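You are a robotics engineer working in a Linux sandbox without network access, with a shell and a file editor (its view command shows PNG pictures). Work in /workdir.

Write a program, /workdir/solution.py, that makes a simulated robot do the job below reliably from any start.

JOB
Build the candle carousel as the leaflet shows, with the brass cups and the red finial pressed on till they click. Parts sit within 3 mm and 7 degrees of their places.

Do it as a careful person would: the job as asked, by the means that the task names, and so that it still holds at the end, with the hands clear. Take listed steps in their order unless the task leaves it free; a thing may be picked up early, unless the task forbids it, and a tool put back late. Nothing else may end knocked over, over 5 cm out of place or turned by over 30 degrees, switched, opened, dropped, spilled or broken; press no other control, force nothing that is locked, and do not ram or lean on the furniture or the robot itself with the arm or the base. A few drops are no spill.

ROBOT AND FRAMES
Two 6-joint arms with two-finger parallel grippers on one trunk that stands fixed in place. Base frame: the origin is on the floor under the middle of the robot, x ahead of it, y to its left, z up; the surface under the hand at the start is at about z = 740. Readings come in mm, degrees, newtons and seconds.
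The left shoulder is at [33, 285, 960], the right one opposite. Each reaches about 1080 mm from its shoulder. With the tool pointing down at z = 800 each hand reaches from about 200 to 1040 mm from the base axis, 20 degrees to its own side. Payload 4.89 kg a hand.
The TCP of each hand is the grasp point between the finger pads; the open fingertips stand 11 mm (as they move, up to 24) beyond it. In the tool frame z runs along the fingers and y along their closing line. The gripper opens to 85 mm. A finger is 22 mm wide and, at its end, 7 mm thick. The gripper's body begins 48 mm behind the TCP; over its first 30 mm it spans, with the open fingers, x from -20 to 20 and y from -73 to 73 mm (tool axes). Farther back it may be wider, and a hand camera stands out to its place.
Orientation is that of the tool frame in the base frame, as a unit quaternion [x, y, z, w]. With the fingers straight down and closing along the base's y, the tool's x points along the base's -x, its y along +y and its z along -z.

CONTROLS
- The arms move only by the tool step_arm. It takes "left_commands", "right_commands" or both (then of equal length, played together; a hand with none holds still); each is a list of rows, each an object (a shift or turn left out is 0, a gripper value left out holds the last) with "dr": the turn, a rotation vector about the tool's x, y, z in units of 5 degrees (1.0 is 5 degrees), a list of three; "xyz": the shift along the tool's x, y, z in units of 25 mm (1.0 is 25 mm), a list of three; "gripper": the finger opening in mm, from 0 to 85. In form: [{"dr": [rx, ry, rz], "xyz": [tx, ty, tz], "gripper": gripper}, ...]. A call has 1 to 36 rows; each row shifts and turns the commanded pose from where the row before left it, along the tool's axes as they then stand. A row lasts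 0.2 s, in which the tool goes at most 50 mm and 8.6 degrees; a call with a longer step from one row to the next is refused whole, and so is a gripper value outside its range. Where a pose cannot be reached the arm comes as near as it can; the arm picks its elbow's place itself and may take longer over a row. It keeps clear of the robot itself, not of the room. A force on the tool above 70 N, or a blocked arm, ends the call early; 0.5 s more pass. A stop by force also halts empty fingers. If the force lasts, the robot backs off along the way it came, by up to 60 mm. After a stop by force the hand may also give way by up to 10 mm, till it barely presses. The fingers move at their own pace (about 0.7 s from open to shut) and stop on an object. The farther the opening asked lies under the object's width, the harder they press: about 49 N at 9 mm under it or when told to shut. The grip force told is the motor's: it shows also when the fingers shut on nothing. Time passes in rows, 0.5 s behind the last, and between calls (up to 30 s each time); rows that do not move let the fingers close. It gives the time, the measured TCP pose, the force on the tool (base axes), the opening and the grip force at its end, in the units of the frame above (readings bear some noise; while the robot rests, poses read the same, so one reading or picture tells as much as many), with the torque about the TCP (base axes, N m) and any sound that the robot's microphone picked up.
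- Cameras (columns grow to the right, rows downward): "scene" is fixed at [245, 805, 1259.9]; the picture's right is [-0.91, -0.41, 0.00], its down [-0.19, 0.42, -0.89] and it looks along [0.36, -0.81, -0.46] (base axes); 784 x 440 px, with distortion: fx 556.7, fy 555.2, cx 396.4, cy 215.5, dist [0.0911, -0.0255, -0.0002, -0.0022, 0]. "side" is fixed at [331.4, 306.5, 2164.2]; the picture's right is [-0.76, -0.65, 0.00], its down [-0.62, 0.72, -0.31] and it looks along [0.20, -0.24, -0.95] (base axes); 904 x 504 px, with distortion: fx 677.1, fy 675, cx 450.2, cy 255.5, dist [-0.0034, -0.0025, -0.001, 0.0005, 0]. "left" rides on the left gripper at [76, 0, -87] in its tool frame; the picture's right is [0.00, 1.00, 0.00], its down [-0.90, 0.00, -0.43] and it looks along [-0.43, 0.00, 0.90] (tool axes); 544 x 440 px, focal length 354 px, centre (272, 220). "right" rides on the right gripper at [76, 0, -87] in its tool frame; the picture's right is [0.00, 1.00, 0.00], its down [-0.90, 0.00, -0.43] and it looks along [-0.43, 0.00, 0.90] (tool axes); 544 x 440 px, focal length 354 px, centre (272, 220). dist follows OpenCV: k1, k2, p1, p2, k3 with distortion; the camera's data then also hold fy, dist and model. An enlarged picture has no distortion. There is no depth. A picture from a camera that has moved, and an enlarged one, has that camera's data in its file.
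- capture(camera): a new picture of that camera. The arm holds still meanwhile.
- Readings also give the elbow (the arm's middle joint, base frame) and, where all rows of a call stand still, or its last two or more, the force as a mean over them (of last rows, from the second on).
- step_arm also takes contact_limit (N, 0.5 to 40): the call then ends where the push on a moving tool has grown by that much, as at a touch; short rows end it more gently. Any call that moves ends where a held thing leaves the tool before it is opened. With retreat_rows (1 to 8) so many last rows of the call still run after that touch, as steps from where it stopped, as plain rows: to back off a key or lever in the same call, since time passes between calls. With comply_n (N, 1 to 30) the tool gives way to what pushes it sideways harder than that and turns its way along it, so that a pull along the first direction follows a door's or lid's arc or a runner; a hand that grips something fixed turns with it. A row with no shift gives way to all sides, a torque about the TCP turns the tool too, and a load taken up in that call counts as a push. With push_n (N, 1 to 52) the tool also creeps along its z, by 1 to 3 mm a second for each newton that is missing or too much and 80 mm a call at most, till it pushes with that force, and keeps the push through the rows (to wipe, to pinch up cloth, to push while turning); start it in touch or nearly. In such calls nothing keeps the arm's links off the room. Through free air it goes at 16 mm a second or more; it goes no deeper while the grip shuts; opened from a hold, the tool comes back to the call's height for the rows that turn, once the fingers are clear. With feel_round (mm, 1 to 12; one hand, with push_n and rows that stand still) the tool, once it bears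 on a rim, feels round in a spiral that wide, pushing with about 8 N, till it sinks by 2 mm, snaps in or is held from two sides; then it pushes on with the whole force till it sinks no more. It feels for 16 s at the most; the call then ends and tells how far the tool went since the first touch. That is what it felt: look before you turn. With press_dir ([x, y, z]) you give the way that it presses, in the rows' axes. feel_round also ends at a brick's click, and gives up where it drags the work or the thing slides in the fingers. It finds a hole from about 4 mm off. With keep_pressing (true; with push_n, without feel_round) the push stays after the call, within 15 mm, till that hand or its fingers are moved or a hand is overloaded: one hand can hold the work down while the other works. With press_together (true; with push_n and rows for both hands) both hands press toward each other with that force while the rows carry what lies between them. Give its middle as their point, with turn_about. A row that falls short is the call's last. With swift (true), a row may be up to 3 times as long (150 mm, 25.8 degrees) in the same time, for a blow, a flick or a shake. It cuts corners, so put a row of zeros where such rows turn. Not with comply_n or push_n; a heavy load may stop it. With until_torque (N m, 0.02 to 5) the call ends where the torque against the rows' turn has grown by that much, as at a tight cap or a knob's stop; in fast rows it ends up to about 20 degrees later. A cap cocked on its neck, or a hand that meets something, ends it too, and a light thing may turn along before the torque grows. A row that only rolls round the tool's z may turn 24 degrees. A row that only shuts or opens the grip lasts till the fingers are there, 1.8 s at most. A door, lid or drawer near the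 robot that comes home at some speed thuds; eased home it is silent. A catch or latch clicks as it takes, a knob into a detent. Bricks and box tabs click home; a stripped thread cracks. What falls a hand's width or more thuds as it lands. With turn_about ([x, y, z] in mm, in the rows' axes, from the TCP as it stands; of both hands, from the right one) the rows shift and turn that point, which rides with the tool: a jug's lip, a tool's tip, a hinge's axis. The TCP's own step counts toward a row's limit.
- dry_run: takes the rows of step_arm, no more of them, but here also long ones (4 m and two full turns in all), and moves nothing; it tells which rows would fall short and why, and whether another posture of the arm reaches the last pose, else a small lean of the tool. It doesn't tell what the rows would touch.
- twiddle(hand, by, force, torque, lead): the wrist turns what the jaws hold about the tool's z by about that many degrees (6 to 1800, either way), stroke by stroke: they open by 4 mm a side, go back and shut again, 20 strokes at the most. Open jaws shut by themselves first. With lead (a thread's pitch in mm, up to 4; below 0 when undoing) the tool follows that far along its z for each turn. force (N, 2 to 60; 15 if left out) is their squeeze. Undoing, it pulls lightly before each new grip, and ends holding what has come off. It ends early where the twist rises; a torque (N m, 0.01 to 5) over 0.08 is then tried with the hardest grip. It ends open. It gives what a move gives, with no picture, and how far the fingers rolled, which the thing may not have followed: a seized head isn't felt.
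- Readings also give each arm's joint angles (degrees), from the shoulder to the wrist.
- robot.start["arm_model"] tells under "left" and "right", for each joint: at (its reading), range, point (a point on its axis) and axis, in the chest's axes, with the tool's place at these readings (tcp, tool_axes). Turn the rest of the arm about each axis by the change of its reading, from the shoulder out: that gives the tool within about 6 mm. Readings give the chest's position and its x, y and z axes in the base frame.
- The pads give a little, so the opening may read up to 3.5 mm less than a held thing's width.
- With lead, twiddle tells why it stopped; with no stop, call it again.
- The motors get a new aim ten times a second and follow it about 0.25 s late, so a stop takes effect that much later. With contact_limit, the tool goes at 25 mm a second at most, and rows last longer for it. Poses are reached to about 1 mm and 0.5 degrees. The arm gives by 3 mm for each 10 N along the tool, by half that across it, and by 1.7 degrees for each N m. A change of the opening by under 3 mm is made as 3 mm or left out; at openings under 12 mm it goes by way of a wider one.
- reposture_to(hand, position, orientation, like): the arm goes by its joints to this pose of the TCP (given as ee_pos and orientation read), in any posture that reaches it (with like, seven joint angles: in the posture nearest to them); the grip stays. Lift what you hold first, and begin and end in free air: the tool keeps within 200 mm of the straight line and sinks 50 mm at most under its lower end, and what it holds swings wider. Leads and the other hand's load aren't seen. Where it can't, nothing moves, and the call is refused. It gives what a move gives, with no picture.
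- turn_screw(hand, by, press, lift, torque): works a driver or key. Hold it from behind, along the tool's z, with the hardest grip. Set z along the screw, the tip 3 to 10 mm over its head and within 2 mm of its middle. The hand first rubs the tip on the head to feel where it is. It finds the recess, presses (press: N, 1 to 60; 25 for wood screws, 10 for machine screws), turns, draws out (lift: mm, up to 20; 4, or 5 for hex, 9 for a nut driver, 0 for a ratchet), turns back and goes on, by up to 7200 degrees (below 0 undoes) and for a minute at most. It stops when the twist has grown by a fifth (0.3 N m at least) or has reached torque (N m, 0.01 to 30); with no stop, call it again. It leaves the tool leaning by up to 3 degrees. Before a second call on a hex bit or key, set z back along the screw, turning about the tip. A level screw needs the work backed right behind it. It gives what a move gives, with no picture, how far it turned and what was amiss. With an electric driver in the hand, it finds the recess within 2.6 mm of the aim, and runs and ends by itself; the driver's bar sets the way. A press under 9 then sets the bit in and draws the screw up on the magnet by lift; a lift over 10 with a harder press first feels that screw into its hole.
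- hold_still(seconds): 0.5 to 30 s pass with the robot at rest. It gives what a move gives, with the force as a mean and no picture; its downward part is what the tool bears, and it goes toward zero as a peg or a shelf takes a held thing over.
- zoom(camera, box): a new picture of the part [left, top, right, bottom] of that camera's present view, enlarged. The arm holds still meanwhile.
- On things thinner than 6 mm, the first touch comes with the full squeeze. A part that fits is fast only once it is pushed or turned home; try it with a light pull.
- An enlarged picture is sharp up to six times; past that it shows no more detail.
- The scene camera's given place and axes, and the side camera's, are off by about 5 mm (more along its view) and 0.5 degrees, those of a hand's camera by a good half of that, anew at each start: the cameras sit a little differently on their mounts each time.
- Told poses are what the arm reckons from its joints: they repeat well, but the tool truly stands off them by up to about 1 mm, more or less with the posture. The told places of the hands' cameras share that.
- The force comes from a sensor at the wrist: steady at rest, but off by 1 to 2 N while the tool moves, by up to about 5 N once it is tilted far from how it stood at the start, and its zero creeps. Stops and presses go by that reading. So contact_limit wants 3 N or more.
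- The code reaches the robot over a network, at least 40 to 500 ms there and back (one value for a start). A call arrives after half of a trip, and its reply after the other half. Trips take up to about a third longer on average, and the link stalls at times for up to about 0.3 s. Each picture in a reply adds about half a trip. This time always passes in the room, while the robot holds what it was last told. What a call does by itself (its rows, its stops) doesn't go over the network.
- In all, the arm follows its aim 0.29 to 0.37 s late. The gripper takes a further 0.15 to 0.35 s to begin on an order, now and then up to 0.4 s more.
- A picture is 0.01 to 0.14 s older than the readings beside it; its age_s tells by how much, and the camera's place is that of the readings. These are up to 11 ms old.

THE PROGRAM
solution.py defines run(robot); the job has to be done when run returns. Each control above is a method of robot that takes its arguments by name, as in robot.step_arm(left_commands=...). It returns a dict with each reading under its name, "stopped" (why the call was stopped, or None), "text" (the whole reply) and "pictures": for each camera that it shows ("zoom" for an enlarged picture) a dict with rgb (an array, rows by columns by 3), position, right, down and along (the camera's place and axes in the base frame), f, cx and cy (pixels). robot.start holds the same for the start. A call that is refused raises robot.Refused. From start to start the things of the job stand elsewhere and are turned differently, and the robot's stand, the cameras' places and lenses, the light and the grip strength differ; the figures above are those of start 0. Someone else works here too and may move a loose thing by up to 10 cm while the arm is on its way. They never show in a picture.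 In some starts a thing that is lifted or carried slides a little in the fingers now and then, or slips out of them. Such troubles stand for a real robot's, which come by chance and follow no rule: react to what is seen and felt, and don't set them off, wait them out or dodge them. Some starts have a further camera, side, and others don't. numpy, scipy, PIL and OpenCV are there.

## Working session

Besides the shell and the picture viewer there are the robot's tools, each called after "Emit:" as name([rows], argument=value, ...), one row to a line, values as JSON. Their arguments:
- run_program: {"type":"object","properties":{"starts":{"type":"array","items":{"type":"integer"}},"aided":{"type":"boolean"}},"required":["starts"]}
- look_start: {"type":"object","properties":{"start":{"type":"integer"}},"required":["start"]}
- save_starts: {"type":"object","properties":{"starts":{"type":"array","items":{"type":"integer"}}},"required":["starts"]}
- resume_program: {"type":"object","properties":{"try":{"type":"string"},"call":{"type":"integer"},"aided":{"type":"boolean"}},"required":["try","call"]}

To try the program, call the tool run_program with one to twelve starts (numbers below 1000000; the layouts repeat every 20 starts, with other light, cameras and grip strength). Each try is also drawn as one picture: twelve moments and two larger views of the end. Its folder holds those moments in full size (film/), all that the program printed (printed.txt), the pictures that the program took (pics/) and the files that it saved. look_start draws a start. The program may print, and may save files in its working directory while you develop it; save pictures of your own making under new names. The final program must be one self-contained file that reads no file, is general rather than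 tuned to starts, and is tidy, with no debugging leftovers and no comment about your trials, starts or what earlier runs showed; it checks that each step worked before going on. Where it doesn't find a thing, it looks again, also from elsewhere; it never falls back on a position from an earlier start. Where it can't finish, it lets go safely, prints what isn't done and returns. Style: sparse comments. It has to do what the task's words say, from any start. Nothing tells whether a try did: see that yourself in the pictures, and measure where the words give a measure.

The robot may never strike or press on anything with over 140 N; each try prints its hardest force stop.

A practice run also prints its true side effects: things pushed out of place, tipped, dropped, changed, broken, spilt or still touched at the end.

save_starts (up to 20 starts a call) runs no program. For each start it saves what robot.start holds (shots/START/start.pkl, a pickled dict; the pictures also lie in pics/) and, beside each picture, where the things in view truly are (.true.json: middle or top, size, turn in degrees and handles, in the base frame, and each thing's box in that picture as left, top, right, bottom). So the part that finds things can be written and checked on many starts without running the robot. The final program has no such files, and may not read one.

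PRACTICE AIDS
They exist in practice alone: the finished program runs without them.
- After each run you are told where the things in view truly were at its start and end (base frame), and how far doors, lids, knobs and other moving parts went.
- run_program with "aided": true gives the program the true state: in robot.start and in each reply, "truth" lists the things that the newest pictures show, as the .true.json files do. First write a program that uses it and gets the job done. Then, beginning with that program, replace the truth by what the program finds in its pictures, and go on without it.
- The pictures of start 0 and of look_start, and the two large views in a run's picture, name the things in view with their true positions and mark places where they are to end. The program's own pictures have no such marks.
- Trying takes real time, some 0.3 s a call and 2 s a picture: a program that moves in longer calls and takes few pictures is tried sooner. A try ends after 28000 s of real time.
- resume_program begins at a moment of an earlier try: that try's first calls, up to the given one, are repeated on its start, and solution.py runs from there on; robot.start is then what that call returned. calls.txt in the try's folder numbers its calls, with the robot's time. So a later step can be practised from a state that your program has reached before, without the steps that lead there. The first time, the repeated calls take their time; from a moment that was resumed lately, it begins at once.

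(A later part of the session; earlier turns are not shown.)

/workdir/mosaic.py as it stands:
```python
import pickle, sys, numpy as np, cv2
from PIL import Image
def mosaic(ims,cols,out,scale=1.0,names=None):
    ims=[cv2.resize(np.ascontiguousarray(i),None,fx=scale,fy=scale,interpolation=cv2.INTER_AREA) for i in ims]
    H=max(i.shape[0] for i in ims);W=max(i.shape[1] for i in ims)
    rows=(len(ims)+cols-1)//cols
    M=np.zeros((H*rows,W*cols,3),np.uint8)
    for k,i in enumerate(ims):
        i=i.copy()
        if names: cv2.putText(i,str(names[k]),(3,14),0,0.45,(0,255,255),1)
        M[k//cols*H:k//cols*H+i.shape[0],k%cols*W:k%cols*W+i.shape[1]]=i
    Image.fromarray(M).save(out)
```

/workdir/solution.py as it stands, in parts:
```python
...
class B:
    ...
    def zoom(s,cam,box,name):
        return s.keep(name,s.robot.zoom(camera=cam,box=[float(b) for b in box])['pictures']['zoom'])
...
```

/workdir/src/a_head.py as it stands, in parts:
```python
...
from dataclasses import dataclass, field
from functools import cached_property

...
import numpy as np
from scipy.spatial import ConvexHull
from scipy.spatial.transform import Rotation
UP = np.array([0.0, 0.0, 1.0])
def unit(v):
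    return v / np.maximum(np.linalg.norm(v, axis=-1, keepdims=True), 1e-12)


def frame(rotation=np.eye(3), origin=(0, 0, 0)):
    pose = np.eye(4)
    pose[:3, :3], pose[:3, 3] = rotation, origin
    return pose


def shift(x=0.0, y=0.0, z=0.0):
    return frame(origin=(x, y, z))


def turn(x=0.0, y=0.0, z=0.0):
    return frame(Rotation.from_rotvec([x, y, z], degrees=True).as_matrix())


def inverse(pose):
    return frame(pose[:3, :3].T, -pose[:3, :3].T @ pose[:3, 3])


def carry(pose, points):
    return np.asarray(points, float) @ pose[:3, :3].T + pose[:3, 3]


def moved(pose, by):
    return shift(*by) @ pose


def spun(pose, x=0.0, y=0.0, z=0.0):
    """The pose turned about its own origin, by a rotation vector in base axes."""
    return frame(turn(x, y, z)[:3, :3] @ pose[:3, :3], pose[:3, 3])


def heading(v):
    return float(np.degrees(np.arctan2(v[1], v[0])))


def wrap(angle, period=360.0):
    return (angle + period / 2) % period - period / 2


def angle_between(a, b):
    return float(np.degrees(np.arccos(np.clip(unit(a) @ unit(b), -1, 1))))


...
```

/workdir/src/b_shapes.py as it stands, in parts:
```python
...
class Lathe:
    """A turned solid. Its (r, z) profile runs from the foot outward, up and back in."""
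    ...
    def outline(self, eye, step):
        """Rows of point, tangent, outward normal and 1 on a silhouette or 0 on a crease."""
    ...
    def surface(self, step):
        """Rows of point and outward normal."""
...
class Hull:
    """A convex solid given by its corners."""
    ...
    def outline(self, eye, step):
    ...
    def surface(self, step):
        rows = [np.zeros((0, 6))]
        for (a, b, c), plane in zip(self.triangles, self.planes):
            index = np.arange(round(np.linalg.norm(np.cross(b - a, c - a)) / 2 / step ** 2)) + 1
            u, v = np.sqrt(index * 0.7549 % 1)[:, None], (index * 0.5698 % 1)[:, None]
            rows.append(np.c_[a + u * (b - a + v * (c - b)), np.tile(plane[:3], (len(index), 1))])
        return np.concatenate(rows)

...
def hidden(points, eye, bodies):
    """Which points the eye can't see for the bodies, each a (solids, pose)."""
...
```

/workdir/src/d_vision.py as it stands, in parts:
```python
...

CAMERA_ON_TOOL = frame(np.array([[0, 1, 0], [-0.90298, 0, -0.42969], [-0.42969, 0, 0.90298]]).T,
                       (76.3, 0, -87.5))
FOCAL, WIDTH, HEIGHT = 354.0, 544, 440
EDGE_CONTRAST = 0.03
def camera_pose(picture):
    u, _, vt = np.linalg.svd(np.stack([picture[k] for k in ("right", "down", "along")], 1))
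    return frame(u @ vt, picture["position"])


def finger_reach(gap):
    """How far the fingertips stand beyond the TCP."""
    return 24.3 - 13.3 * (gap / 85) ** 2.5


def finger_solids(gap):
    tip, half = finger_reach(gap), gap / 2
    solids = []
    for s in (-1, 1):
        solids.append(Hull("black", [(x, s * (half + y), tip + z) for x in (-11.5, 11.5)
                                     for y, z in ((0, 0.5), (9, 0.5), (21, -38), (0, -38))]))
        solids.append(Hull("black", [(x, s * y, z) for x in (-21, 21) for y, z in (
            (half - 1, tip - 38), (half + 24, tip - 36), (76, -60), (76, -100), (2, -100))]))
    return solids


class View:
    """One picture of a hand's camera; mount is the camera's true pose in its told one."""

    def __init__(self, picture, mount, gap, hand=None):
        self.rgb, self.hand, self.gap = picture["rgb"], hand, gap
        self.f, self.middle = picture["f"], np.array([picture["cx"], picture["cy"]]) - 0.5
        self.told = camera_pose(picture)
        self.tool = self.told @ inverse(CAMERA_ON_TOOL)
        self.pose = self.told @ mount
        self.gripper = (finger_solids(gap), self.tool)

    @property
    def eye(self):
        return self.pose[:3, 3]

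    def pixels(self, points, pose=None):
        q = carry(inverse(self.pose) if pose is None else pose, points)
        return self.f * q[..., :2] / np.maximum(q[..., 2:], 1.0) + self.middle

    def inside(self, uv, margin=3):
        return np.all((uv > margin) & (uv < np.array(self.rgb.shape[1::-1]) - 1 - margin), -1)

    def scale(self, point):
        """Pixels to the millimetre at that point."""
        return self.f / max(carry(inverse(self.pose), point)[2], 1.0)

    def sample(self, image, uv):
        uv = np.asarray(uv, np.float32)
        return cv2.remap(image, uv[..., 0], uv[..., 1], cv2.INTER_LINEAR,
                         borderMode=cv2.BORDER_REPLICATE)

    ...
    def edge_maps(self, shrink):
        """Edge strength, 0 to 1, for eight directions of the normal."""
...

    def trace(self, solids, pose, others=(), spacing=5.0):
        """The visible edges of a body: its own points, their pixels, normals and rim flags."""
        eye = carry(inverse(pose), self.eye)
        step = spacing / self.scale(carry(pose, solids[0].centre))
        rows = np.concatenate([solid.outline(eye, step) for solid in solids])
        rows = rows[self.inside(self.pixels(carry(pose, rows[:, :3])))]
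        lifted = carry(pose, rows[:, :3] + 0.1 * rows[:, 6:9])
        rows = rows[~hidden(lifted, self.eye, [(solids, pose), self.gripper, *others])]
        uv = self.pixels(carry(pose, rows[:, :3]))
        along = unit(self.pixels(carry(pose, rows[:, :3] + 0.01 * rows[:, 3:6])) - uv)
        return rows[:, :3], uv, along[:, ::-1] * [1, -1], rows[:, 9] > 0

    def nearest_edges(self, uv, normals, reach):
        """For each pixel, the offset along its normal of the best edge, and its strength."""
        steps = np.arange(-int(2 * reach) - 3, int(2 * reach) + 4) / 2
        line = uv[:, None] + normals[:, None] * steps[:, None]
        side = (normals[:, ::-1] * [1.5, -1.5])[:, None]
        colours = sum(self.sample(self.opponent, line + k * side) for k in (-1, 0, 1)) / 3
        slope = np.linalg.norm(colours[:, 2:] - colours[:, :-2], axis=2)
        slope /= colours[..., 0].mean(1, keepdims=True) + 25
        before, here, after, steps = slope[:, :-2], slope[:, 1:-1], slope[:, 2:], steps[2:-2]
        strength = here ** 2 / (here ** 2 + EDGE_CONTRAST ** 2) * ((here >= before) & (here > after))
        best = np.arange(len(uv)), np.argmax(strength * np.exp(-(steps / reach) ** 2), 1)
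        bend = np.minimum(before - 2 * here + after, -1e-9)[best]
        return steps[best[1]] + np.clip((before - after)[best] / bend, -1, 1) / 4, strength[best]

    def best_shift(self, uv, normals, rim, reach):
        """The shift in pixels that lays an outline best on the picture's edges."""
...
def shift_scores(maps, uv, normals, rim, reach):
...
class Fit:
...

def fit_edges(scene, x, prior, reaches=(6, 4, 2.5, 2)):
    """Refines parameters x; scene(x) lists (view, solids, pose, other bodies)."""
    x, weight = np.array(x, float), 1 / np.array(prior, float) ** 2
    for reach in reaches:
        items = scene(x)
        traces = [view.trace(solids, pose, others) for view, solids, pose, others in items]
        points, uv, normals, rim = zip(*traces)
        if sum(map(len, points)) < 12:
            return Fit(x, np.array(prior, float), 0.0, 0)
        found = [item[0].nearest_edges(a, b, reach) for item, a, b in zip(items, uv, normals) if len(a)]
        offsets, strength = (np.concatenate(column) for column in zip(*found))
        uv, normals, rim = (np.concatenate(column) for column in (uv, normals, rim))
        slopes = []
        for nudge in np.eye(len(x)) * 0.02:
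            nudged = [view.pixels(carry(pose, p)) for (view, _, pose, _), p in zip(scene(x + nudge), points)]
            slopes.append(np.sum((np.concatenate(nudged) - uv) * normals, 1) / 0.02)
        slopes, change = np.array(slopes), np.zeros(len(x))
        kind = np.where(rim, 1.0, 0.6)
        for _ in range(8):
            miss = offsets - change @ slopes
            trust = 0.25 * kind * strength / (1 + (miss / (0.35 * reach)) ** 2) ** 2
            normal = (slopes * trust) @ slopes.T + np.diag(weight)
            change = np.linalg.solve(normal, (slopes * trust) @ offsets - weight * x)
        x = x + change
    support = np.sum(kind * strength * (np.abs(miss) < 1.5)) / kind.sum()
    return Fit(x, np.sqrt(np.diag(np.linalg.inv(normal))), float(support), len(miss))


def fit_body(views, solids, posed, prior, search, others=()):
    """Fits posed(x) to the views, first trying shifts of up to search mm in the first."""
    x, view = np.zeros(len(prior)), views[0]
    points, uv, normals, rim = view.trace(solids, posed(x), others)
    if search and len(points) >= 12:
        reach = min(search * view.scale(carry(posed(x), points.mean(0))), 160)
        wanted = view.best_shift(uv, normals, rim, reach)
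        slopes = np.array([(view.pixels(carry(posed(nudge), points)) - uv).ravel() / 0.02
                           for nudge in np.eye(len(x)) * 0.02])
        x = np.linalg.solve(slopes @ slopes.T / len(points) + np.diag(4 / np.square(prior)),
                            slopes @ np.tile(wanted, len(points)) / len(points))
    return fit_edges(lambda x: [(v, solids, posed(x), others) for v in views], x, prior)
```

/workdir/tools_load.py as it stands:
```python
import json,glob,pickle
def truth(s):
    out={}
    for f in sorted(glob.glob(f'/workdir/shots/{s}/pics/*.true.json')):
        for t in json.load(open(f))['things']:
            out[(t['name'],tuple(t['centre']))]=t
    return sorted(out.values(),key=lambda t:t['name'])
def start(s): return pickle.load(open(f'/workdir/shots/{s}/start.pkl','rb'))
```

View /workdir/v/a.png

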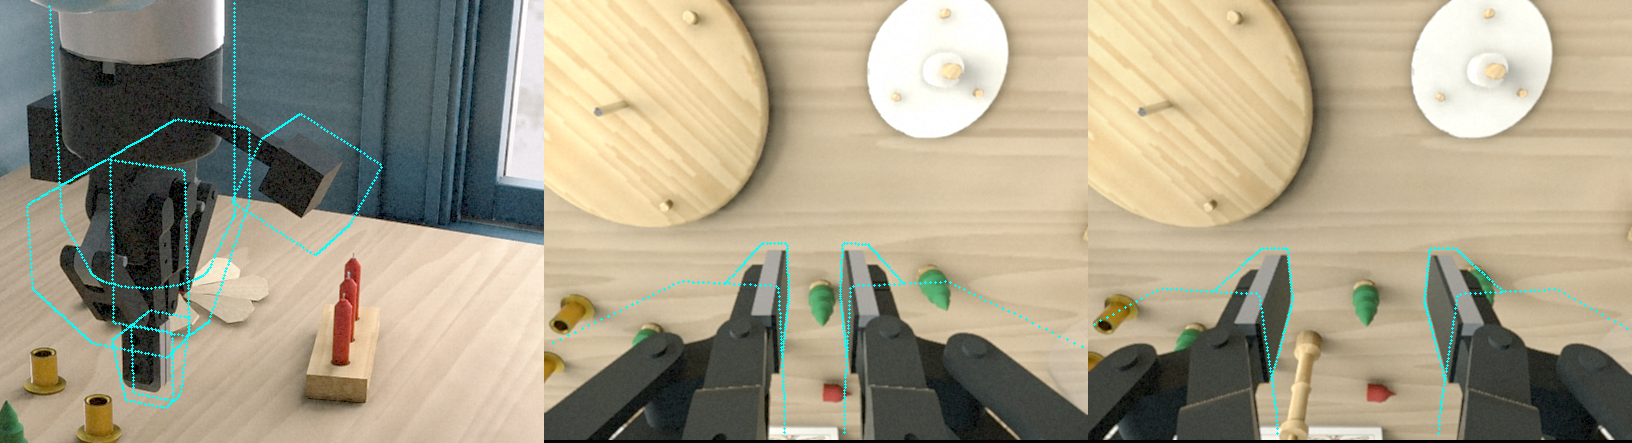

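```bash
cd /workdir/src; python3 - <<'E'
s=open('a_head.py').read()
s=s.replace("from scipy.spatial import ConvexHull","from scipy.spatial import ConvexHull, KDTree")
open('a_head.py','w').write(s)
s=open('d_vision.py').read()
a=s.index('def finger_reach'); b=s.index('class View')
s=s[:a]+s[b:]
a=s.index('    def trace(self'); b=s.index('    def nearest_edges')
s=s[:a]+'''    def trace(self, solids, pose, others=(), spacing=5.0):
        """The visible edges of a body: their rows, pixels, normals and rim flags."""
        eye = carry(inverse(pose), self.eye)
        step = spacing / self.scale(carry(pose, solids[0].centre))
        rows = np.concatenate([solid.outline(eye, step) for solid in solids])
        rows = rows[self.inside(self.pixels(carry(pose, rows[:, :3])))]
        lifted = carry(pose, rows[:, :3] + 0.1 * rows[:, 6:9])
        rows = rows[~hidden(lifted, self.eye, [(solids, pose), self.gripper, *others])]
        uv = self.pixels(carry(pose, rows[:, :3]))
        along = unit(self.pixels(carry(pose, rows[:, :3] + 0.01 * rows[:, 3:6])) - uv)
        return rows, uv, along[:, ::-1] * [1, -1], rows[:, 9] > 0

'''+s[b:]
a=s.index('def fit_edges')
s=s[:a]+'''def fit_edges(scene, x, prior, reaches=(6, 4, 2.5, 2)):
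    """Refines parameters x; scene(x) lists (view, solids, pose, other bodies).

    Outlines may swell a little all round, so that blur isn't taken for nearness.
    """
    x, weight = np.array(x, float), 1 / np.r_[prior, 0.08] ** 2
    for reach in reaches:
        items = scene(x)
        rows, uv, normals, rim = zip(*(view.trace(*body) for view, *body in items))
        if sum(map(len, rows)) < 12:
            return Fit(x, np.array(prior, float), 0.0, 0)
        found = [item[0].nearest_edges(a, b, reach) for item, a, b in zip(items, uv, normals) if len(a)]
        offsets, strength = (np.concatenate(column) for column in zip(*found))
        uv, normals, rim = (np.concatenate(column) for column in (uv, normals, rim))
        slopes = []
        for *nudge, swell in np.eye(len(x) + 1) * 0.02:
            nudged = [view.pixels(carry(pose, r[:, :3] + swell * r[:, 9:] * r[:, 6:9]))
                      for (view, _, pose, _), r in zip(scene(x + nudge), rows)]
            slopes.append(np.sum((np.concatenate(nudged) - uv) * normals, 1) / 0.02)
        slopes, change = np.array(slopes), np.zeros(len(x) + 1)
        kind = np.where(rim, 1.0, 0.6)
        for _ in range(8):
            miss = offsets - change @ slopes
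            trust = 0.25 * kind * strength / (1 + (miss / (0.35 * reach)) ** 2) ** 2
            normal = (slopes * trust) @ slopes.T + np.diag(weight)
            change = np.linalg.solve(normal, (slopes * trust) @ offsets - weight * np.r_[x, 0])
        x = x + change[:-1]
    support = np.sum(kind * strength * (np.abs(miss) < 1.5)) / kind.sum()
    return Fit(x, np.sqrt(np.diag(np.linalg.inv(normal)))[:-1], float(support), len(miss))


def fit_body(views, solids, posed, prior, search, others=()):
    """Fits posed(x) to the views, first trying shifts of up to search mm in the first."""
    x, view = np.zeros(len(prior)), views[0]
    rows, uv, normals, rim = view.trace(solids, posed(x), others)
    if search and len(rows) >= 12:
        points = rows[:, :3]
        reach = min(search * view.scale(carry(posed(x), points.mean(0))), 160)
        wanted = view.best_shift(uv, normals, rim, reach)
        slopes = np.array([(view.pixels(carry(posed(nudge), points)) - uv).ravel() / 0.02
                           for nudge in np.eye(len(x)) * 0.02])
        x = np.linalg.solve(slopes @ slopes.T / len(points) + np.diag(4 / np.square(prior)),
                            slopes @ np.tile(wanted, len(points)) / len(points))
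    return fit_edges(lambda x: [(v, solids, posed(x), others) for v in views], x, prior)


'''
open('d_vision.py','w').write(s)
E
cat > c_parts.py <<'E'
# ---------------------------------------------------------------- the kit and the hand

def peg(radius, height, at):
    return Lathe("pine", [(0, 0), (radius, 0), (radius, height - 1), (radius - 1, height), (0, height)], at)


def thirds(radius, z):
    return [turn(z=120 * k) @ shift(radius, 0, z) for k in range(3)]


def blade(angle):
    corners = [(x, side * y, z) for x, y in ((14, 3), (74, 16.2), (85, 9))
               for side in (-1, 1) for z in (-1, 1)]
    return Hull("pine", carry(turn(z=angle) @ shift(z=9) @ turn(x=24), corners))


@dataclass(eq=False)
class Kind:
    """width, tips: the width to grip and the fingertips' height over the foot.
    period: the turn after which it looks the same, 0 if it is round.
    host, seats, lead: what takes it, where, and how far it slides on.
    """
    name: str
    solids: list
    period: float = 0
    width: float = 0
    tips: float = 0
    host: "Kind" = None
    seats: list = ()
    lead: float = 0
    clicks: bool = False

    @cached_property
    def cloud(self):
        return np.concatenate([solid.surface(3.0)[:, :3] for solid in self.solids])

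    @cached_property
    def height(self):
        return self.cloud[:, 2].max()

    @cached_property
    def radius(self):
        return np.hypot(*self.cloud[:, :2].T).max()


BASE = Kind("base", [
    Lathe("pine", [(0, 0), (103.5, 0), (103.5, 5), (105, 7.5), (105, 15), (104, 17.5), (102, 19.3),
                   (99, 20), (0, 20)]),
    Lathe("steel", [(0, 20), (3, 20), (3, 57.5), (1.5, 59), (0, 59)]),
    *(peg(4, 11, seat[:3, 3]) for seat in thirds(82, 20))], period=120)
BEARING = Kind("bearing", [
    Lathe("steel", [(3.3, 1.1), (4.35, 0), (10.4, 0), (11, 0.6), (11, 11.4), (10.4, 12), (4.35, 12),
                    (3.3, 10.9), (3.3, 1.1)])],
    width=22, tips=3, host=BASE, seats=[shift(z=20)], lead=39)
TURNTABLE = Kind("turntable", [
    Lathe("white", [(0, 0), (51, 0), (52, 1), (52, 7), (51, 8), (11, 8), (11, 30), (0, 30)]),
    peg(5, 14, (0, 0, 30)), *(peg(3, 8, seat[:3, 3]) for seat in thirds(36, 8))],
    period=120, width=22, tips=13, host=BASE, seats=[shift(z=32) @ turn(z=60)], lead=27)
TREE = Kind("tree", [
    Lathe("green", [(0, 11), (13.4, 11), (13.4, 21), (9.3, 25), (10.75, 26), (10.75, 34), (7.4, 38),
                    (7.2, 43.5), (1, 55), (0, 55)]),
    Lathe("pine", [(0, 0), (11.3, 0), (12, 0.7), (12, 4), (7, 6.5), (7, 11), (0, 11)])],
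    width=27, tips=9, host=TURNTABLE, seats=thirds(36, 8), lead=8)
CUP = Kind("brass cup", [
    Lathe("brass", [(0, 0), (16, 0), (17, 1), (17, 3), (10.5, 5), (10.5, 30), (8.35, 30), (7.3, 28.9),
                    (7.3, 15), (0, 15)])],
    width=21, tips=8, host=BASE, seats=thirds(82, 20), lead=11, clicks=True)
CANDLE = Kind("candle", [
    Lathe("red", [(0, 0), (6, 0), (7, 1), (7, 64), (2.5, 70), (0, 70)]),
    Lathe("white", [(0, 70), (0.6, 70), (0.6, 75), (0, 75)])],
    width=14, tips=32, host=CUP, seats=[shift(z=15)], lead=15)
COLUMN = Kind("column", [
    Lathe("pine", [(0, 0), (13.2, 0), (14, 0.8), (14, 20), (7.5, 26), (7.5, 59.3), (9.5, 64), (7.5, 68.5),
                   (7.5, 98), (12, 103), (12, 110), (4, 110), (4, 154), (3, 155), (0, 155)])],
    width=8, tips=116, host=TURNTABLE, seats=[shift(z=30)], lead=14)
FAN = Kind("fan wheel", [
    Lathe("red", [(4.25, 1), (5.3, 0), (12, 0), (13, 1), (13, 33), (12, 34), (5.3, 34), (4.25, 33), (4.25, 1)]),
    *(blade(45 * k) for k in range(8))],
    period=45, width=26, tips=18, host=COLUMN, seats=[shift(z=110)], lead=45)
FINIAL = Kind("finial", [
    Lathe("red", [(0, 12), (4, 12), (4, 1), (5, 0), (10, 0), (10, 12), (10.5, 16), (8.5, 22), (3.2, 27.7),
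                  (0.8, 35), (0, 35)])],
    width=21, tips=3, host=COLUMN, seats=[shift(z=144)], lead=11, clicks=True)

STEPS = [(BEARING, 1), (TURNTABLE, 1), (TREE, 3), (CUP, 3), (CANDLE, 3), (COLUMN, 1), (FAN, 1), (FINIAL, 1)]

CAMERA_ON_TOOL = frame(np.array([[0, 1, 0], [-0.90298, 0, -0.42969], [-0.42969, 0, 0.90298]]).T,
                       (76.3, 0, -87.5))
WRIST = [Lathe("black", [(0, -295), (44, -295), (44, -90), (30, -70), (0, -70)]),
         box("black", (-60, -40), (-25, 25), (-150, -90)),
         Hull("black", np.r_[carry(CAMERA_ON_TOOL, [(x, y, z) for x in (-23, 23) for y in (-17, 17)
                                                    for z in (-30, 1)]), [(40, -12, -135), (40, 12, -135)]])]


def finger_reach(gap):
    """How far the fingertips stand beyond the TCP."""
    return 23.5 - 12.8 * (gap / 85) ** 2.5


def finger_solids(gap):
    tip, half = finger_reach(gap), gap / 2
    solids = []
    for side in (-1, 1):
        pad = [(x, half + y, tip + z) for x in (-11, 11) for y, z in ((0, 0), (8, 0), (21, -38), (0, -38))]
        links = [(x, half + y, tip - 38) for x in (-14, 14) for y in (0, 26)]
        links += [(x, y, z) for x in (-20, 20) for y, z in ((half, -48), (60 + gap / 6, -48),
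                                                            (60 + gap / 6, -95), (min(half, 10), -95))]
        solids += [Hull("black", np.multiply(corners, [1, side, 1])) for corners in (pad, links)]
    return solids


@lru_cache
def hand_cloud(gap):
    fingers = [solid.surface(5.0) for solid in finger_solids(gap)]
    return np.concatenate(fingers + [solid.surface(12.0) for solid in WRIST])[:, :3]


E
sed -i 's/from functools import cached_property/from functools import cached_property, lru_cache/' a_head.py
python3 - <<'E'
s=open('/workdir/src/d_vision.py').read()
a=s.index('CAMERA_ON_TOOL = '); b=s.index('FOCAL, WIDTH')
open('/workdir/src/d_vision.py','w').write(s[:a]+s[b:])
E
cat > f_arm.py <<'E'
# ---------------------------------------------------------------- arms

DOWN = frame(np.diag([-1.0, 1.0, -1.0]))
STILL = {"xyz": [0, 0, 0]}


class Trouble(Exception):
    """A step went wrong in a way that a fresh look and another try may mend."""


def pointing(position, yaw):
    return shift(*position) @ turn(z=yaw) @ DOWN


def rotation_vector(matrix):
    return Rotation.from_matrix(matrix[:3, :3]).as_rotvec(degrees=True)


def lean_of(axis):
    """The rotation vector that tips the vertical onto the axis."""
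    return unit(np.cross(UP, axis)) * angle_between(UP, axis)


def lean_and_yaw(tool):
    lean = lean_of(-tool[:3, 2])
    return lean, heading(-(turn(*-lean) @ tool)[:3, 0])


class Chain:
    """The arm's kinematics, without its dummy joint."""

    USED = [0, 1, 3, 4, 5, 6]

    def __init__(self, model, chest):
        self.home, self.limits, points, axes = (np.array(model[key], float)[self.USED]
                                                for key in ("at", "range", "point", "axis"))
        self.points, self.axes = carry(chest, points), unit(axes @ chest[:3, :3].T)
        u, _, vt = np.linalg.svd(np.array(model["tool_axes"]).T)
        self.tool = chest @ frame(u @ vt, model["tcp"])

    def forward(self, q):
        turns = Rotation.from_rotvec(self.axes * (q - self.home)[:, None], degrees=True).as_matrix()
        pose, points, axes = np.eye(4), [], []
        for point, axis, rotation in zip(self.points, self.axes, turns):
            points.append(carry(pose, point))
            axes.append(pose[:3, :3] @ axis)
            pose = pose @ frame(rotation, point - rotation @ point)
        return pose @ self.tool, np.array(points), np.array(axes)

    def solve(self, goal, q):
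        """Joint angles near q that reach the goal with room to spare, or None."""
        for _ in range(25):
            pose, points, axes = self.forward(q)
            error = np.r_[(goal - pose)[:3, 3] / 300, np.radians(rotation_vector(goal @ pose.T))]
            if np.abs(error).max() < 2e-3:
                spare = np.minimum(q - self.limits[:, 0], self.limits[:, 1] - q)
                bent = q[2] > 18 and abs(np.sin(np.radians(q[4]))) > 0.3
                return q if spare.min() > 4 and bent else None
            jacobian = np.c_[np.cross(axes, pose[:3, 3] - points) / 300, axes]
            step = jacobian @ np.linalg.solve(jacobian.T @ jacobian + 1e-4 * np.eye(6), error)
            q = q + np.degrees(step * min(1, 0.5 / np.abs(step).max()))
        return None


class Arm:
    """Poses are kept in the frame of the camera's told pose, which the pictures share."""

    def __init__(self, robot, side):
        start = robot.start
        self.robot, self.side, self.reply = robot, side, start
        self.chain = Chain(start["arm_model"][side],
                           frame(np.array(start["chest axes"]).T, start["chest position"]))
        self.mount, self.level, self.bias = np.eye(4), 0.0, np.zeros(3)
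        self.aim = self.tool
        self.load, self.held = None, None

    def reading(self, name):
        return self.reply[f"{self.side}_{name}"]

    @property
    def tool(self):
        return frame(Rotation.from_quat(self.reading("orientation")).as_matrix(),
                     self.reading("ee_pos") + self.bias)

    @property
    def gap(self):
        return float(np.clip(self.reading("finger_gap"), 0, 85))

    @property
    def force(self):
        return np.array(self.reply.get(f"{self.side}_mean force", self.reading("force")))

    @property
    def joints(self):
        return np.array(self.reading("joint angles"))[Chain.USED]

    def outward(self, tool):
        """The yaw at which the wrist is in the middle of its turn."""
        offset = tool[:2, 3] - self.chain.points[0, :2]
        aside = np.degrees(np.arcsin(min(1, 135 / np.linalg.norm(offset))))
        return heading(offset) + aside * np.sign(self.chain.points[0, 1])

    def between(self, start, goal, fractions):
        """Poses on the straight way, turning the way round that the wrist can."""
        ends = []
        for tool in (start, goal):
            lean, yaw = lean_and_yaw(tool)
            ends.append(np.r_[tool[:3, 3], lean, self.outward(tool) + wrap(yaw - self.outward(tool))])
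        a, b = ends
        return [spun(pointing(v[:3], v[6]), *v[3:6]) for v in a + np.outer(fractions, b - a)]

    def leg(self, start, goal, pace=40.0, eased=True):
        poses = [start] + self.between(start, goal, np.arange(1, 5) / 4)
        swing = sum(np.linalg.norm(rotation_vector(a.T @ b)) for a, b in zip(poses, poses[1:]))
        length = max(np.linalg.norm((goal - start)[:3, 3]) / pace, swing / 7.5)
        count = max(1, int(np.ceil(length * (1.5 if eased else 1))))
        s = np.arange(1, count + 1) / count
        return self.between(start, goal, s * s * (3 - 2 * s) if eased else s)

    def posture(self, *waypoints):
        """The joint angles after following the waypoints, or None if the arm can't."""
        q = self.joints
        for start, goal in zip((self.aim, *waypoints), waypoints):
            for pose in self.leg(start, goal, 120)[::-3][::-1]:
                q = self.chain.solve(pose, q)
                if q is None:
                    return None
        return q

    def send(self, rows, **options):
        self.reply = self.robot.step_arm(**{f"{self.side}_commands": rows}, **options)
        return self.reply["stopped"]

    def rows(self, poses):
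        steps = [inverse(a) @ b for a, b in zip([self.aim] + poses, poses)]
        return [{"xyz": (step[:3, 3] / 25).tolist(), "dr": (rotation_vector(step) / 5).tolist()}
                for step in steps]

    def follow(self, poses, gap=None, **options):
        """Runs through the poses; gives why it was stopped, or None."""
        for first in range(0, len(poses), 36):
            rows = self.rows(poses[first:first + 36])
            if gap is not None:
                rows[0]["gripper"] = float(gap)
            stopped = self.send(rows, **options)
            self.aim = self.tool if stopped else poses[first:first + 36][-1]
            if stopped:
                return stopped
        return None

    def move(self, *waypoints, gap=None, pace=40.0, rest=2):
        poses = []
        for start, goal in zip((self.aim, *waypoints), waypoints):
            if np.abs(goal - start).max() > 1e-3:
                poses += self.leg(start, goal, pace) + [goal]
        stopped = self.follow(poses + [waypoints[-1]] * rest, gap)
        miss = np.linalg.norm((self.tool - self.aim)[:3, 3])
        if miss > 1.5 or np.linalg.norm(rotation_vector(self.tool.T @ self.aim)) > 0.7:
            self.aim = self.tool
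        if stopped or miss > 6:
            raise Trouble(f"the {self.side} arm did not get there ({stopped or f'{miss:.0f} mm off'})")

    def creep(self, goal, limit, pace):
        """Goes straight to the goal, pace mm a row; tells whether it touched something first."""
        return bool(self.follow(self.leg(self.aim, goal, pace, eased=False), contact_limit=limit))

    def grip(self, gap):
        self.send([{**STILL, "gripper": float(np.clip(gap, 0, 85))}, STILL, STILL])

    def rest(self):
        self.send([STILL] * 3)

    def look(self, centre=None, size=None):
        """A picture; enlarged, if given a point and the size in mm to show round it."""
        if centre is None:
            picture = self.robot.capture(camera=self.side)["pictures"][self.side]
        else:
            x, y, depth = carry(inverse(self.tool @ CAMERA_ON_TOOL @ self.mount), centre)
            full = np.array([WIDTH, HEIGHT])
            half = full / 2 * np.clip(size * FOCAL / depth / HEIGHT, 1 / 6, 1)
            middle = np.clip(full / 2 + np.array([x, y]) * FOCAL / depth, half, full - half)
            frame_box = np.r_[middle - half, middle + half].tolist()
            picture = self.robot.zoom(camera=self.side, box=frame_box)["pictures"]["zoom"]
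        view = View(picture, self, self.gap)
        change = view.tool[:3, 3] - self.tool[:3, 3]
        self.bias, self.aim = self.bias + change, moved(self.aim, change)
        return view


E
python3 - <<'E'
s=open('/workdir/src/d_vision.py').read()
a=s.index('class View'); b=s.index('    @property\n    def eye')
s=s[:a]+'''class View:
    """One picture of a hand's camera, with the table's top at z = 0."""

    def __init__(self, picture, arm, gap):
        self.picture, self.arm, self.gap, self.rgb = picture, arm, gap, picture["rgb"]
        self.f, self.middle = picture["f"], np.array([picture["cx"], picture["cy"]]) - 0.5
        self.calibrate(arm.mount, arm.level)

    def calibrate(self, mount, level):
        """mount is the camera's true pose in its told one, level the table's told height."""
        told = shift(z=-level) @ camera_pose(self.picture)
        self.tool, self.pose = told @ inverse(CAMERA_ON_TOOL), told @ mount
        self.gripper = (finger_solids(round(self.gap)), self.tool)
        return self

'''+s[b:]
s=s.replace('''    def pixels(self, points, pose=None):
        q = carry(inverse(self.pose) if pose is None else pose, points)''','''    def pixels(self, points):
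        q = carry(inverse(self.pose), points)''')
open('/workdir/src/d_vision.py','w').write(s)
s=open('/workdir/src/c_parts.py').read()
s=s.replace("def finger_solids(gap):","@lru_cache\ndef finger_solids(gap):")
open('/workdir/src/c_parts.py','w').write(s)
s=open('/workdir/src/f_arm.py').read()
s=s.replace('''        self.chain = Chain(start["arm_model"][side],
                           frame(np.array(start["chest axes"]).T, start["chest position"]))
        self.mount, self.level, self.bias = np.eye(4), 0.0, np.zeros(3)
''','''        chest = frame(np.array(start["chest axes"]).T, start["chest position"])
        self.chain = Chain(start["arm_model"][side], shift(z=-TABLE) @ chest)
        self.mount, self.level, self.bias = np.eye(4), TABLE, -TABLE * UP
''').replace('STILL = {','TABLE = 740.0\nSTILL = {')
open('/workdir/src/f_arm.py','w').write(s)
E
cat > ../dev/collect.py <<'E'
import pickle
def run(robot):
    out={'views':[]}
    arms=[Arm(robot,s) for s in('left','right')]
    T={}
    def keep(tag,v):
        out['views'].append(dict(tag=tag,side=v.arm.side,gap=v.gap,picture=v.picture))
    def truth(r):
        for t in r.get('truth',[]): T[(t['name'],tuple(t['centre']))]=t
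    truth(robot.start)
    B=[t for t in T.values() if t['name']=='carousel base'][0]
    bp=np.array([*B['centre'][:2],20.])
    def eye_at(eye,yaw,tilt):
        R=turn(z=yaw)@turn(y=tilt)@DOWN
        return moved(R,np.array(eye)-carry(R,CAMERA_ON_TOOL[:3,3]))
    def park(a,sg): a.move(frame(a.aim[:3,:3],[*a.aim[:2,3],max(330,a.aim[2,3])]),pointing((430,sg*520,330),sg*15))
    park(arms[1],-1)
    for a,sg in zip(arms,(1,-1)):
        for eye,tilt in (((470,sg*200+50,480),15),((700,sg*200+50,480),15)):
            a.move(eye_at(eye,0,tilt)); keep('survey',a.look()); truth(a.reply)
        a.move(pointing(bp+[0,0,260],0))
        for yaw,tilt,d in ((0,0,400),(0,0,260),(-115,0,260),(115,0,260),(0,-22,330),(0,22,330)):
            R=turn(z=yaw)@turn(y=tilt)@DOWN
            eye=bp-d*(R@CAMERA_ON_TOOL)[:3,2]
            a.move(eye_at(eye,yaw,tilt)); keep('cal',a.look(bp,235))
        park(a,sg)
    out['truth']=list(T.values())
    pickle.dump(out,open('log.pkl','wb'))
E
cd ..; cat src/[a-f]_*.py dev/collect.py > solution.py; python3 -c "import solution"
```

```text
(no output)
```

Emit:
run_program(starts=[19], aided=true)

```text
start 19: the program ran to its end; ended at 107 s after 39 calls; force stops 0; side effects: none; picture: runs/005_start19/film.png
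truly, at the start (base frame, mm): carousel base middle [571.0, 67.0, 769.0], turned -91.0 degrees; steel bearing middle [696.0, 206.0, 746.0], turned 119.0 degrees; white turntable middle [595.0, 272.0, 762.0], turned -152.0 degrees; wooden fir tree middle [351.0, 192.0, 767.0], turned -38.0 degrees; wooden fir tree middle [775.0, 19.0, 767.0], turned 92.0 degrees; wooden fir tree middle [725.0, 450.0, 767.0], turned 174.0 degrees; turned column middle [752.0, 265.0, 817.0], turned 91.0 degrees; fan wheel middle [610.0, -147.0, 757.0], turned -89.0 degrees; small red candle middle [451.0, -103.0, 781.0], turned 73.0 degrees; small red candle middle [438.0, -146.0, 781.0], turned 73.0 degrees; small red candle middle [425.0, -189.0, 781.0], turned 73.0 degrees; red finial middle [726.0, 104.0, 751.0], turned -151.0 degrees; brass candle cup middle [743.0, 341.0, 755.0], turned -49.0 degrees; brass candle cup middle [777.0, 192.0, 755.0], turned -176.0 degrees; brass candle cup middle [764.0, -33.0, 755.0], turned -85.0 degrees; clear dome middle [695.0, 580.0, 834.0], turned 90.0 degrees
truly, at the end (base frame, mm): carousel base middle [571.0, 67.0, 769.0], turned -91.0 degrees; steel bearing middle [696.0, 206.0, 746.0], turned 119.0 degrees; white turntable middle [595.0, 272.0, 762.0], turned -152.0 degrees; wooden fir tree middle [351.0, 192.0, 767.0], turned -38.0 degrees; wooden fir tree middle [775.0, 19.0, 767.0], turned 92.0 degrees; wooden fir tree middle [725.0, 450.0, 767.0], turned 174.0 degrees; turned column middle [752.0, 265.0, 817.0], turned 91.0 degrees; fan wheel middle [610.0, -147.0, 757.0], turned -89.0 degrees; small red candle middle [451.0, -103.0, 781.0], turned 73.0 degrees; small red candle middle [438.0, -146.0, 781.0], turned 73.0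 degrees; small red candle middle [425.0, -189.0, 781.0], turned 73.0 degrees; red finial middle [726.0, 104.0, 751.0], turned -151.0 degrees; brass candle cup middle [743.0, 341.0, 755.0], turned -49.0 degrees; brass candle cup middle [777.0, 192.0, 755.0], turned -176.0 degrees; brass candle cup middle [764.0, -33.0, 755.0], turned -85.0 degrees; clock head middle [520.0, 545.0, 783.0], turned -90.0 degrees
```

```bash
cd /workdir/src; cat > e_measure.py <<'E'
# ---------------------------------------------------------------- measuring

def nudged(pose, x):
    """The pose shifted by x[:3] and turned about its origin by x[3:], in base axes."""
    return spun(moved(pose, x[:3]), *x[3:6])


def outline_score(view, solids, pose, others, maps):
    _, uv, normals, rim = view.trace(solids, pose, others, spacing=3.0)
    return float(shift_scores(maps, uv, normals, rim, 1).max()) if len(uv) else 0.0


def best_turn(view, kind, pose, others=()):
    """The pose turned about its own axis so that pegs or blades match the picture."""
    maps, marks = view.edge_maps(1), kind.solids[-3:] if kind.period == 120 else kind.solids[1:]
    poses = [pose @ turn(z=a) for a in np.linspace(-0.5, 0.5, 80, endpoint=False) * kind.period]
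    return max(poses, key=lambda p: outline_score(view, marks, p, others, maps))


def measure(views, kind, pose, others=(), search=0.0, height=0.7, tilt=0.1, spin=None):
    """Refines a part's pose; height, tilt and spin say how unsure these are."""
    if spin is None:
        spin = 3.0 if kind.period else 0.01
    prior = [5, 5, height, tilt, tilt, spin]
    fit = fit_body(views, kind.solids, lambda x: nudged(pose, x), prior, search, others)
    return nudged(pose, fit.x), fit


def calibrate(views, base, others=()):
    """The camera's mount, the table's level and the base's pose, from views of the base."""
    mount, level = views[0].arm.mount, views[0].arm.level
    marks = np.array([seat[:3, 3] for seat in thirds(82, 20)])
    seen = [view.pixels(carry(measure([view], BASE, base, others, 9, 3)[0], marks)) for view in views]

    def solved(x):
        return mount @ frame(turn(*x[3:6])[:3, :3], x[:3]), level + x[6], nudged(base, [*x[7:9], 0, 0, 0, x[9]])

    def scene(x):
        *camera, pose = solved(x)
        return [(view.calibrate(*camera), BASE.solids, pose, others) for view in views]

    prior = np.array([3, 3, 3, 0.5, 0.5, 0.5, 10, 10, 10, 3])

    def misses(x):
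        rows = [(view.pixels(carry(pose, marks)) - uv).ravel() for (view, _, pose, _), uv in zip(scene(x), seen)]
        return np.r_[np.concatenate(rows), x / prior]

    guess = least_squares(misses, np.zeros(10), loss="soft_l1").x
    fit = fit_edges(scene, guess, prior, (3, 2.5, 2))
    scene(fit.x)
    return (*solved(fit.x), fit)


E
sed -i 's/^from scipy.spatial import ConvexHull, KDTree/from scipy.optimize import least_squares\nfrom scipy.spatial import ConvexHull, KDTree/' a_head.py
cat > ../dev/lib.py <<'E'
import pickle,sys,glob,types,time
sys.path.insert(0,'/workdir')
from mosaic import mosaic
exec(compile(''.join(open(f).read() for f in sorted(glob.glob('/workdir/src/[a-y]_*.py'))),'/workdir/v/all.py','exec'))
open('/workdir/v/all.py','w').write(''.join(open(f).read() for f in sorted(glob.glob('/workdir/src/[a-y]_*.py'))))
np.set_printoptions(suppress=True,precision=2,linewidth=170)
def fake(side,mount=np.eye(4),level=740.): return types.SimpleNamespace(side=side,mount=mount,level=level)
def draw(v,bodies,others=(),gamma=0.75):
    im=(255*(v.rgb/255.)**gamma).astype(np.uint8)
    for solids,pose in bodies:
        p,uv,n,rim=v.trace(solids,pose,others)
        for a,r in zip(uv,rim): cv2.circle(im,tuple(np.round(a*16).astype(int)),10,(0,255,255) if r else (255,0,255),-1,cv2.LINE_AA,4)
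    return im
E
cd ../dev; cat > t_cal.py <<'E'
exec(open('lib.py').read())
for run in sys.argv[1:]:
    L=pickle.load(open(run+'/log.pkl','rb'))
    B=[t for t in L['truth'] if t['name']=='carousel base'][0]
    for side in('left','right'):
        a=fake(side); vs=[View(d['picture'],a,d['gap']) for d in L['views'] if d['tag']=='cal' and d['side']==side]
        t=time.time()
        P=shift(*B['centre'][:2],0)
        P,f=measure(vs[:1],BASE,P,search=12,height=2); P=best_turn(vs[0],BASE,P); P[2,3]=0
        m,lev,P,f=calibrate(vs,P)
        print(run[-8:],side,f.x[:7],f.spread[:7],P[:2,3]-B['centre'][:2],round(wrap(heading(P[:,0])-B['yaw']-90,120),2),round(f.support,2),round(time.time()-t,1))
        print('   ',*[measure([v],BASE,P,height=.01)[1].x[:2] for v in vs])
E
python3 t_cal.py ../runs/005_start19
```

```text
_start19 left [ 1.41 -2.14  3.4  -0.13  0.23  0.28  1.41] [0.33 0.33 0.31 0.05 0.06 0.16 0.26] [0.45 0.49] -0.45 0.72 0.8
    [-0.3   0.41] [-0.87  0.84] [-0.28 -0.45] [0.1  0.01] [-1.02  0.73] [0.29 0.88]
_start19 right [-0.72 -0.25  3.92 -0.09  0.05 -0.14  2.52] [0.26 0.32 0.24 0.05 0.05 0.15 0.19] [-0.91 -0.27] -0.16 0.86 0.7
    [-0.08 -0.05] [ 0.17 -0.11] [0.03 0.04] [-0.06 -0.08] [-0.    0.13] [-0.04 -0.22]
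```

```bash
cd /workdir/dev; cat > t_cal2.py <<'E'
exec(open('lib.py').read())
def grain(view, pose, res=0.5):
    g=np.arange(-100,100,res)+res/2
    P=carry(pose,np.stack([*np.meshgrid(g,g),np.full((len(g),len(g)),20.)],-1))
    im=np.log(view.sample(view.opponent,view.pixels(P))[...,0]+10)
    return cv2.GaussianBlur(im,(0,0),1)-cv2.GaussianBlur(im,(0,0),6),P
def texcal(vs,base):
    x=np.zeros(7)
    def setx(x):
        for v in vs: v.calibrate(frame(turn(*x[3:6])[:3,:3],x[:3]),740+x[6])
    for it,reach in enumerate((24,4)):
        setx(x); G=[grain(v,base) for v in vs]; P=G[0][1]; obs=[]
        for i in range(50,351,25):
          for j in range(50,351,25):
            if not 30<np.hypot(i-200,j-200)/2<66: continue
            T=G[0][0][i-20:i+21,j-20:j+21]; row=[]
            for v,(im,_) in zip(vs,G):
                S=cv2.matchTemplate(im[i-20-reach:i+21+reach,j-20-reach:j+21+reach],T,cv2.TM_CCOEFF_NORMED)
                a,b=np.unravel_index(S[1:-1,1:-1].argmax(),(2*reach-1,)*2); s=S[a:a+3,b:b+3]
                gr=np.array([s[1,2]-s[1,0],s[2,1]-s[0,1]])/2; c=(s[2,2]+s[0,0]-s[0,2]-s[2,0])/4
                H=-np.array([[s[1,2]+s[1,0]-2*s[1,1],c],[c,s[2,1]+s[0,1]-2*s[1,1]]])
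                if s[1,1]<0.7 or np.linalg.eigvalsh(H)[0]<0.001: break
                d=(np.array([b,a])+1-reach+np.linalg.solve(H,gr))*0.5
                row.append(v.pixels(P[i,j]+base[:3,:2]@d))
            else: obs.append(row)
        obs=np.array(obs)
        def f(x):
            setx(x); Q=[]
            for k,v in enumerate(vs):
                d=np.c_[(obs[:,k]-v.middle)/v.f,np.ones(len(obs))]@v.pose[:3,:3].T
                Q.append((v.eye+d*(20-v.eye[2])/d[:,2:])[:,:2])
            Q=np.array(Q); return (Q-Q.mean(0)).ravel()
        x=least_squares(f,x,loss='soft_l1',f_scale=.2).x
    r=f(x).reshape(len(vs),-1,2)
    return x,len(obs),np.median(r,1)
for run in sys.argv[1:]:
    L=pickle.load(open(run+'/log.pkl','rb'))
    B=[t for t in L['truth'] if t['name']=='carousel base'][0]
    ims=[]
    for side in('left','right'):
        a=fake(side); vs=[View(d['picture'],a,d['gap']) for d in L['views'] if d['tag']=='cal' and d['side']==side]
        P=shift(*B['centre'][:2],0)@turn(z=B['yaw']+90)
        x,n,r=texcal(vs,P); print(side,x,n,r.ravel())
        print('   ',*[measure([v],BASE,P,search=3,height=.01)[1].x[:2] for v in vs])
        print('   ',measure(vs,BASE,P,height=5)[1].x, [ (v.tool[:3,3]).round() for v in vs[:1]])
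        if side=='left': ims=[draw(v,[(BASE.solids,measure([v],BASE,P,search=3,height=.01)[0])]) for v in (vs[1],vs[4],vs[5])]
mosaic(ims,3,'../v/a.png')
E
python3 t_cal2.py ../runs/005_start19
```

```text
left [ 0.32 -1.34  4.76  0.05  0.42  0.34  0.95] 62 [ 0.03 -0.04 -0.1   0.05 -0.01 -0.14  0.1   0.09 -0.02  0.08 -0.01  0.04]
    [0.05 1.13] [0.02 1.14] [0.47 1.19] [0.49 1.03] [-0.06  1.22] [0.33 1.17]
    [ 0.32  1.14 -0.46 -0.13 -0.   -0.33] [array([475.,  67., 293.])]
right [-0.49 -0.48  4.89 -0.12  0.02 -0.29  2.98] 64 [ 0.07 -0.05  0.09  0.03 -0.04 -0.04  0.06 -0.02 -0.09  0.23 -0.1  -0.12]
    [-0.88 -0.26] [-0.35 -0.32] [-1.06 -0.46] [-1.08  0.14] [-1.09  0.09] [-1.09 -0.33]
    [-0.84 -0.33 -0.74 -0.11  0.01  0.03] [array([476.,  67., 290.])]
```

View /workdir/v/a.png

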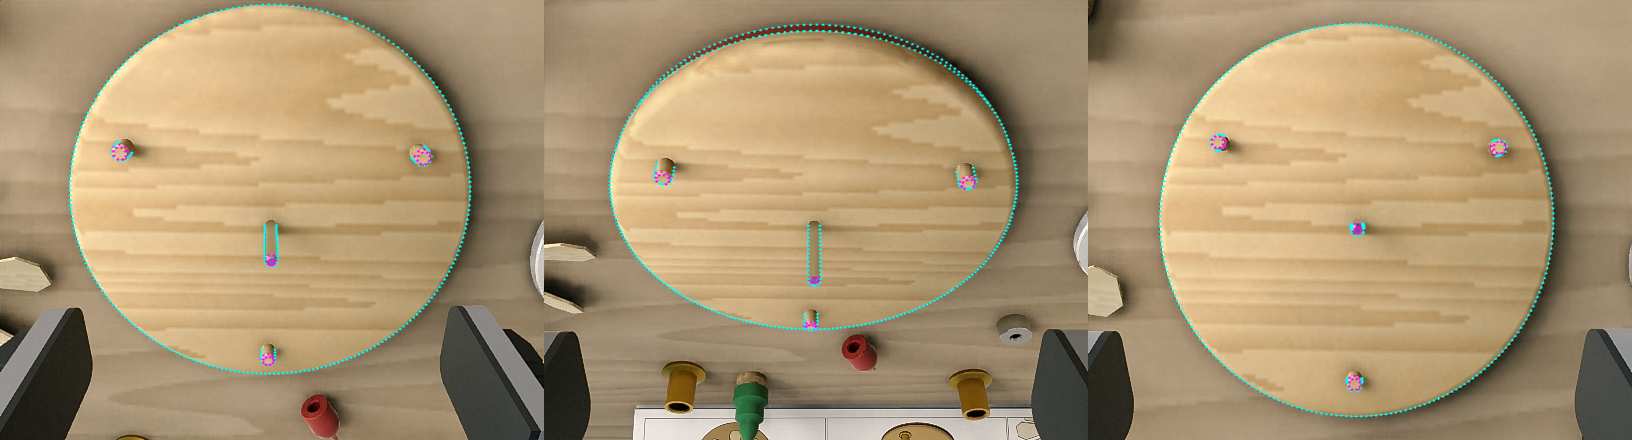

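```bash
cd /workdir/dev; cat >> lib.py <<'E'
from tools_load import truth,start
NAMES={'carousel base':BASE,'steel bearing':BEARING,'white turntable':TURNTABLE,'wooden fir tree':TREE,'brass candle cup':CUP,'small red candle':CANDLE,'turned column':COLUMN,'fan wheel':FAN,'red finial':FINIAL}
def true_pose(t):
    k=NAMES[t['name']]; c=np.array(t['centre'])-[0,0,740]
    if k is FINIAL and t['tilt']>45: return shift(*c)@turn(z=t['yaw']+180)@turn(y=t['tilt'])@shift(z=-17.5)
    return shift(c[0],c[1],t['foot_top_z'][0]-740)@turn(z=t['yaw']+{BASE:90,TURNTABLE:30}.get(k,0))
E
cat > t_col.py <<'E'
exec(open('lib.py').read())
import collections
S=collections.defaultdict(list)
for s in range(20):
    st=start(s)
    for side in('left','right'):
        v=View(st['pictures'][side],fake(side),85)
        im=np.log(cv2.GaussianBlur(v.rgb.astype(np.float32),(0,0),0.8)+12)
        F=np.stack([im[...,0]-im[...,1],im[...,1]-im[...,2],im.mean(2)],-1)
        ok=(F[...,1]>0.08)&(F[...,0]>0.03)&(F[...,2]>4)
        ref=np.median(F[ok],0); S['ref'].append(ref)
        F=F-ref
        for t in truth(s):
            if t['name'] not in NAMES: continue
            k=NAMES[t['name']]; P=true_pose(t)
            if not v.inside(v.pixels(P[:3,3]),25): continue
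            P,f=measure([v],k,P,search=6,spin=3 if k is FINIAL else None)
            if f.support<.35 or f.count<20: continue
            for sol in k.solids[:2]:
                r=sol.surface(3); p=carry(P,r[:,:3]+.1*r[:,3:]); n=r[:,3:]@P[:3,:3].T
                m=(np.sum(n*unit(v.eye-p),1)>0.5)&v.inside(v.pixels(p))
                p=p[m]; p=p[~hidden(p,v.eye,[(k.solids,P),v.gripper])]
                if len(p)>5: S[k.name,sol.colour].append(np.median(v.sample(F,v.pixels(p)[None])[0],0))
        g=np.array([(x,y,0) for x in range(350,800,37) for y in range(-400,400,37) if min(np.hypot(x-t['centre'][0],y-t['centre'][1])-t['size'][0]/2 for t in truth(s))>40],float)
        g=g[v.inside(v.pixels(g))]; g=g[~hidden(g,v.eye,[v.gripper])]
        if len(g): S['table']+=list(v.sample(F,v.pixels(g)[None])[0])
for k,x in S.items():
    x=np.array(x); print(k,len(x),'rg',np.percentile(x[:,0],[3,50,97]),'gb',np.percentile(x[:,1],[3,50,97]),'l',np.percentile(x[:,2],[3,50,97]))
E
python3 t_col.py; python3 -c "
import sys; sys.path.insert(0,'/workdir')
from mosaic import *
L=pickle.load(open('../runs/005_start19/log.pkl','rb'))
mosaic([d['picture']['rgb'] for d in L['views'] if d['tag']=='survey'],4,'../v/a.png',0.75)"
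```

```text
ref 40 rg [0.14 0.17 0.21] gb [0.24 0.28 0.3 ] l [4.69 4.9  5.06]
('brass cup', 'brass') 58 rg [0.07 0.13 0.19] gb [0.55 0.68 0.89] l [-1.21 -0.92 -0.71]
('base', 'pine') 24 rg [0.03 0.03 0.04] gb [0.11 0.12 0.15] l [-0.05  0.09  0.23]
('base', 'steel') 23 rg [-0.11  0.03  0.06] gb [-0.18  0.13  0.21] l [-0.43 -0.23  0.01]
('finial', 'red') 20 rg [0.74 0.86 0.97] gb [-0.11 -0.06 -0.01] l [-1.07 -0.84 -0.65]
('bearing', 'steel') 17 rg [-0.31 -0.25 -0.16] gb [-0.31 -0.27 -0.2 ] l [-0.87 -0.26 -0.08]
('column', 'pine') 19 rg [0.06 0.08 0.12] gb [0.17 0.23 0.31] l [-0.55 -0.24 -0.06]
('turntable', 'white') 13 rg [-0.14 -0.13 -0.13] gb [-0.21 -0.21 -0.19] l [0.37 0.48 0.55]
('turntable', 'pine') 13 rg [-0.01  0.02  0.04] gb [-0.    0.08  0.12] l [0.07 0.18 0.25]
('tree', 'green') 48 rg [-1.05 -0.85 -0.76] gb [0.3  0.34 0.38] l [-1.27 -1.   -0.7 ]
('tree', 'pine') 25 rg [-0.05  0.01  0.05] gb [0.13 0.21 0.24] l [-0.98 -0.5  -0.18]
table 1563 rg [-0.02 -0.    0.02] gb [-0.04 -0.01  0.04] l [-0.29  0.04  0.31]
('fan wheel', 'red') 18 rg [0.87 0.95 0.98] gb [-0.11 -0.07  0.02] l [-0.93 -0.83 -0.64]
('fan wheel', 'pine') 19 rg [-0.1  -0.06 -0.03] gb [-0.05 -0.02  0.01] l [-0.06  0.19  0.51]
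('candle', 'red') 40 rg [0.96 1.1  1.29] gb [-0.03  0.03  0.06] l [-0.99 -0.71 -0.44]
('candle', 'white') 1 rg [0. 0. 0.] gb [-0.2 -0.2 -0.2] l [0.27 0.27 0.27]
```

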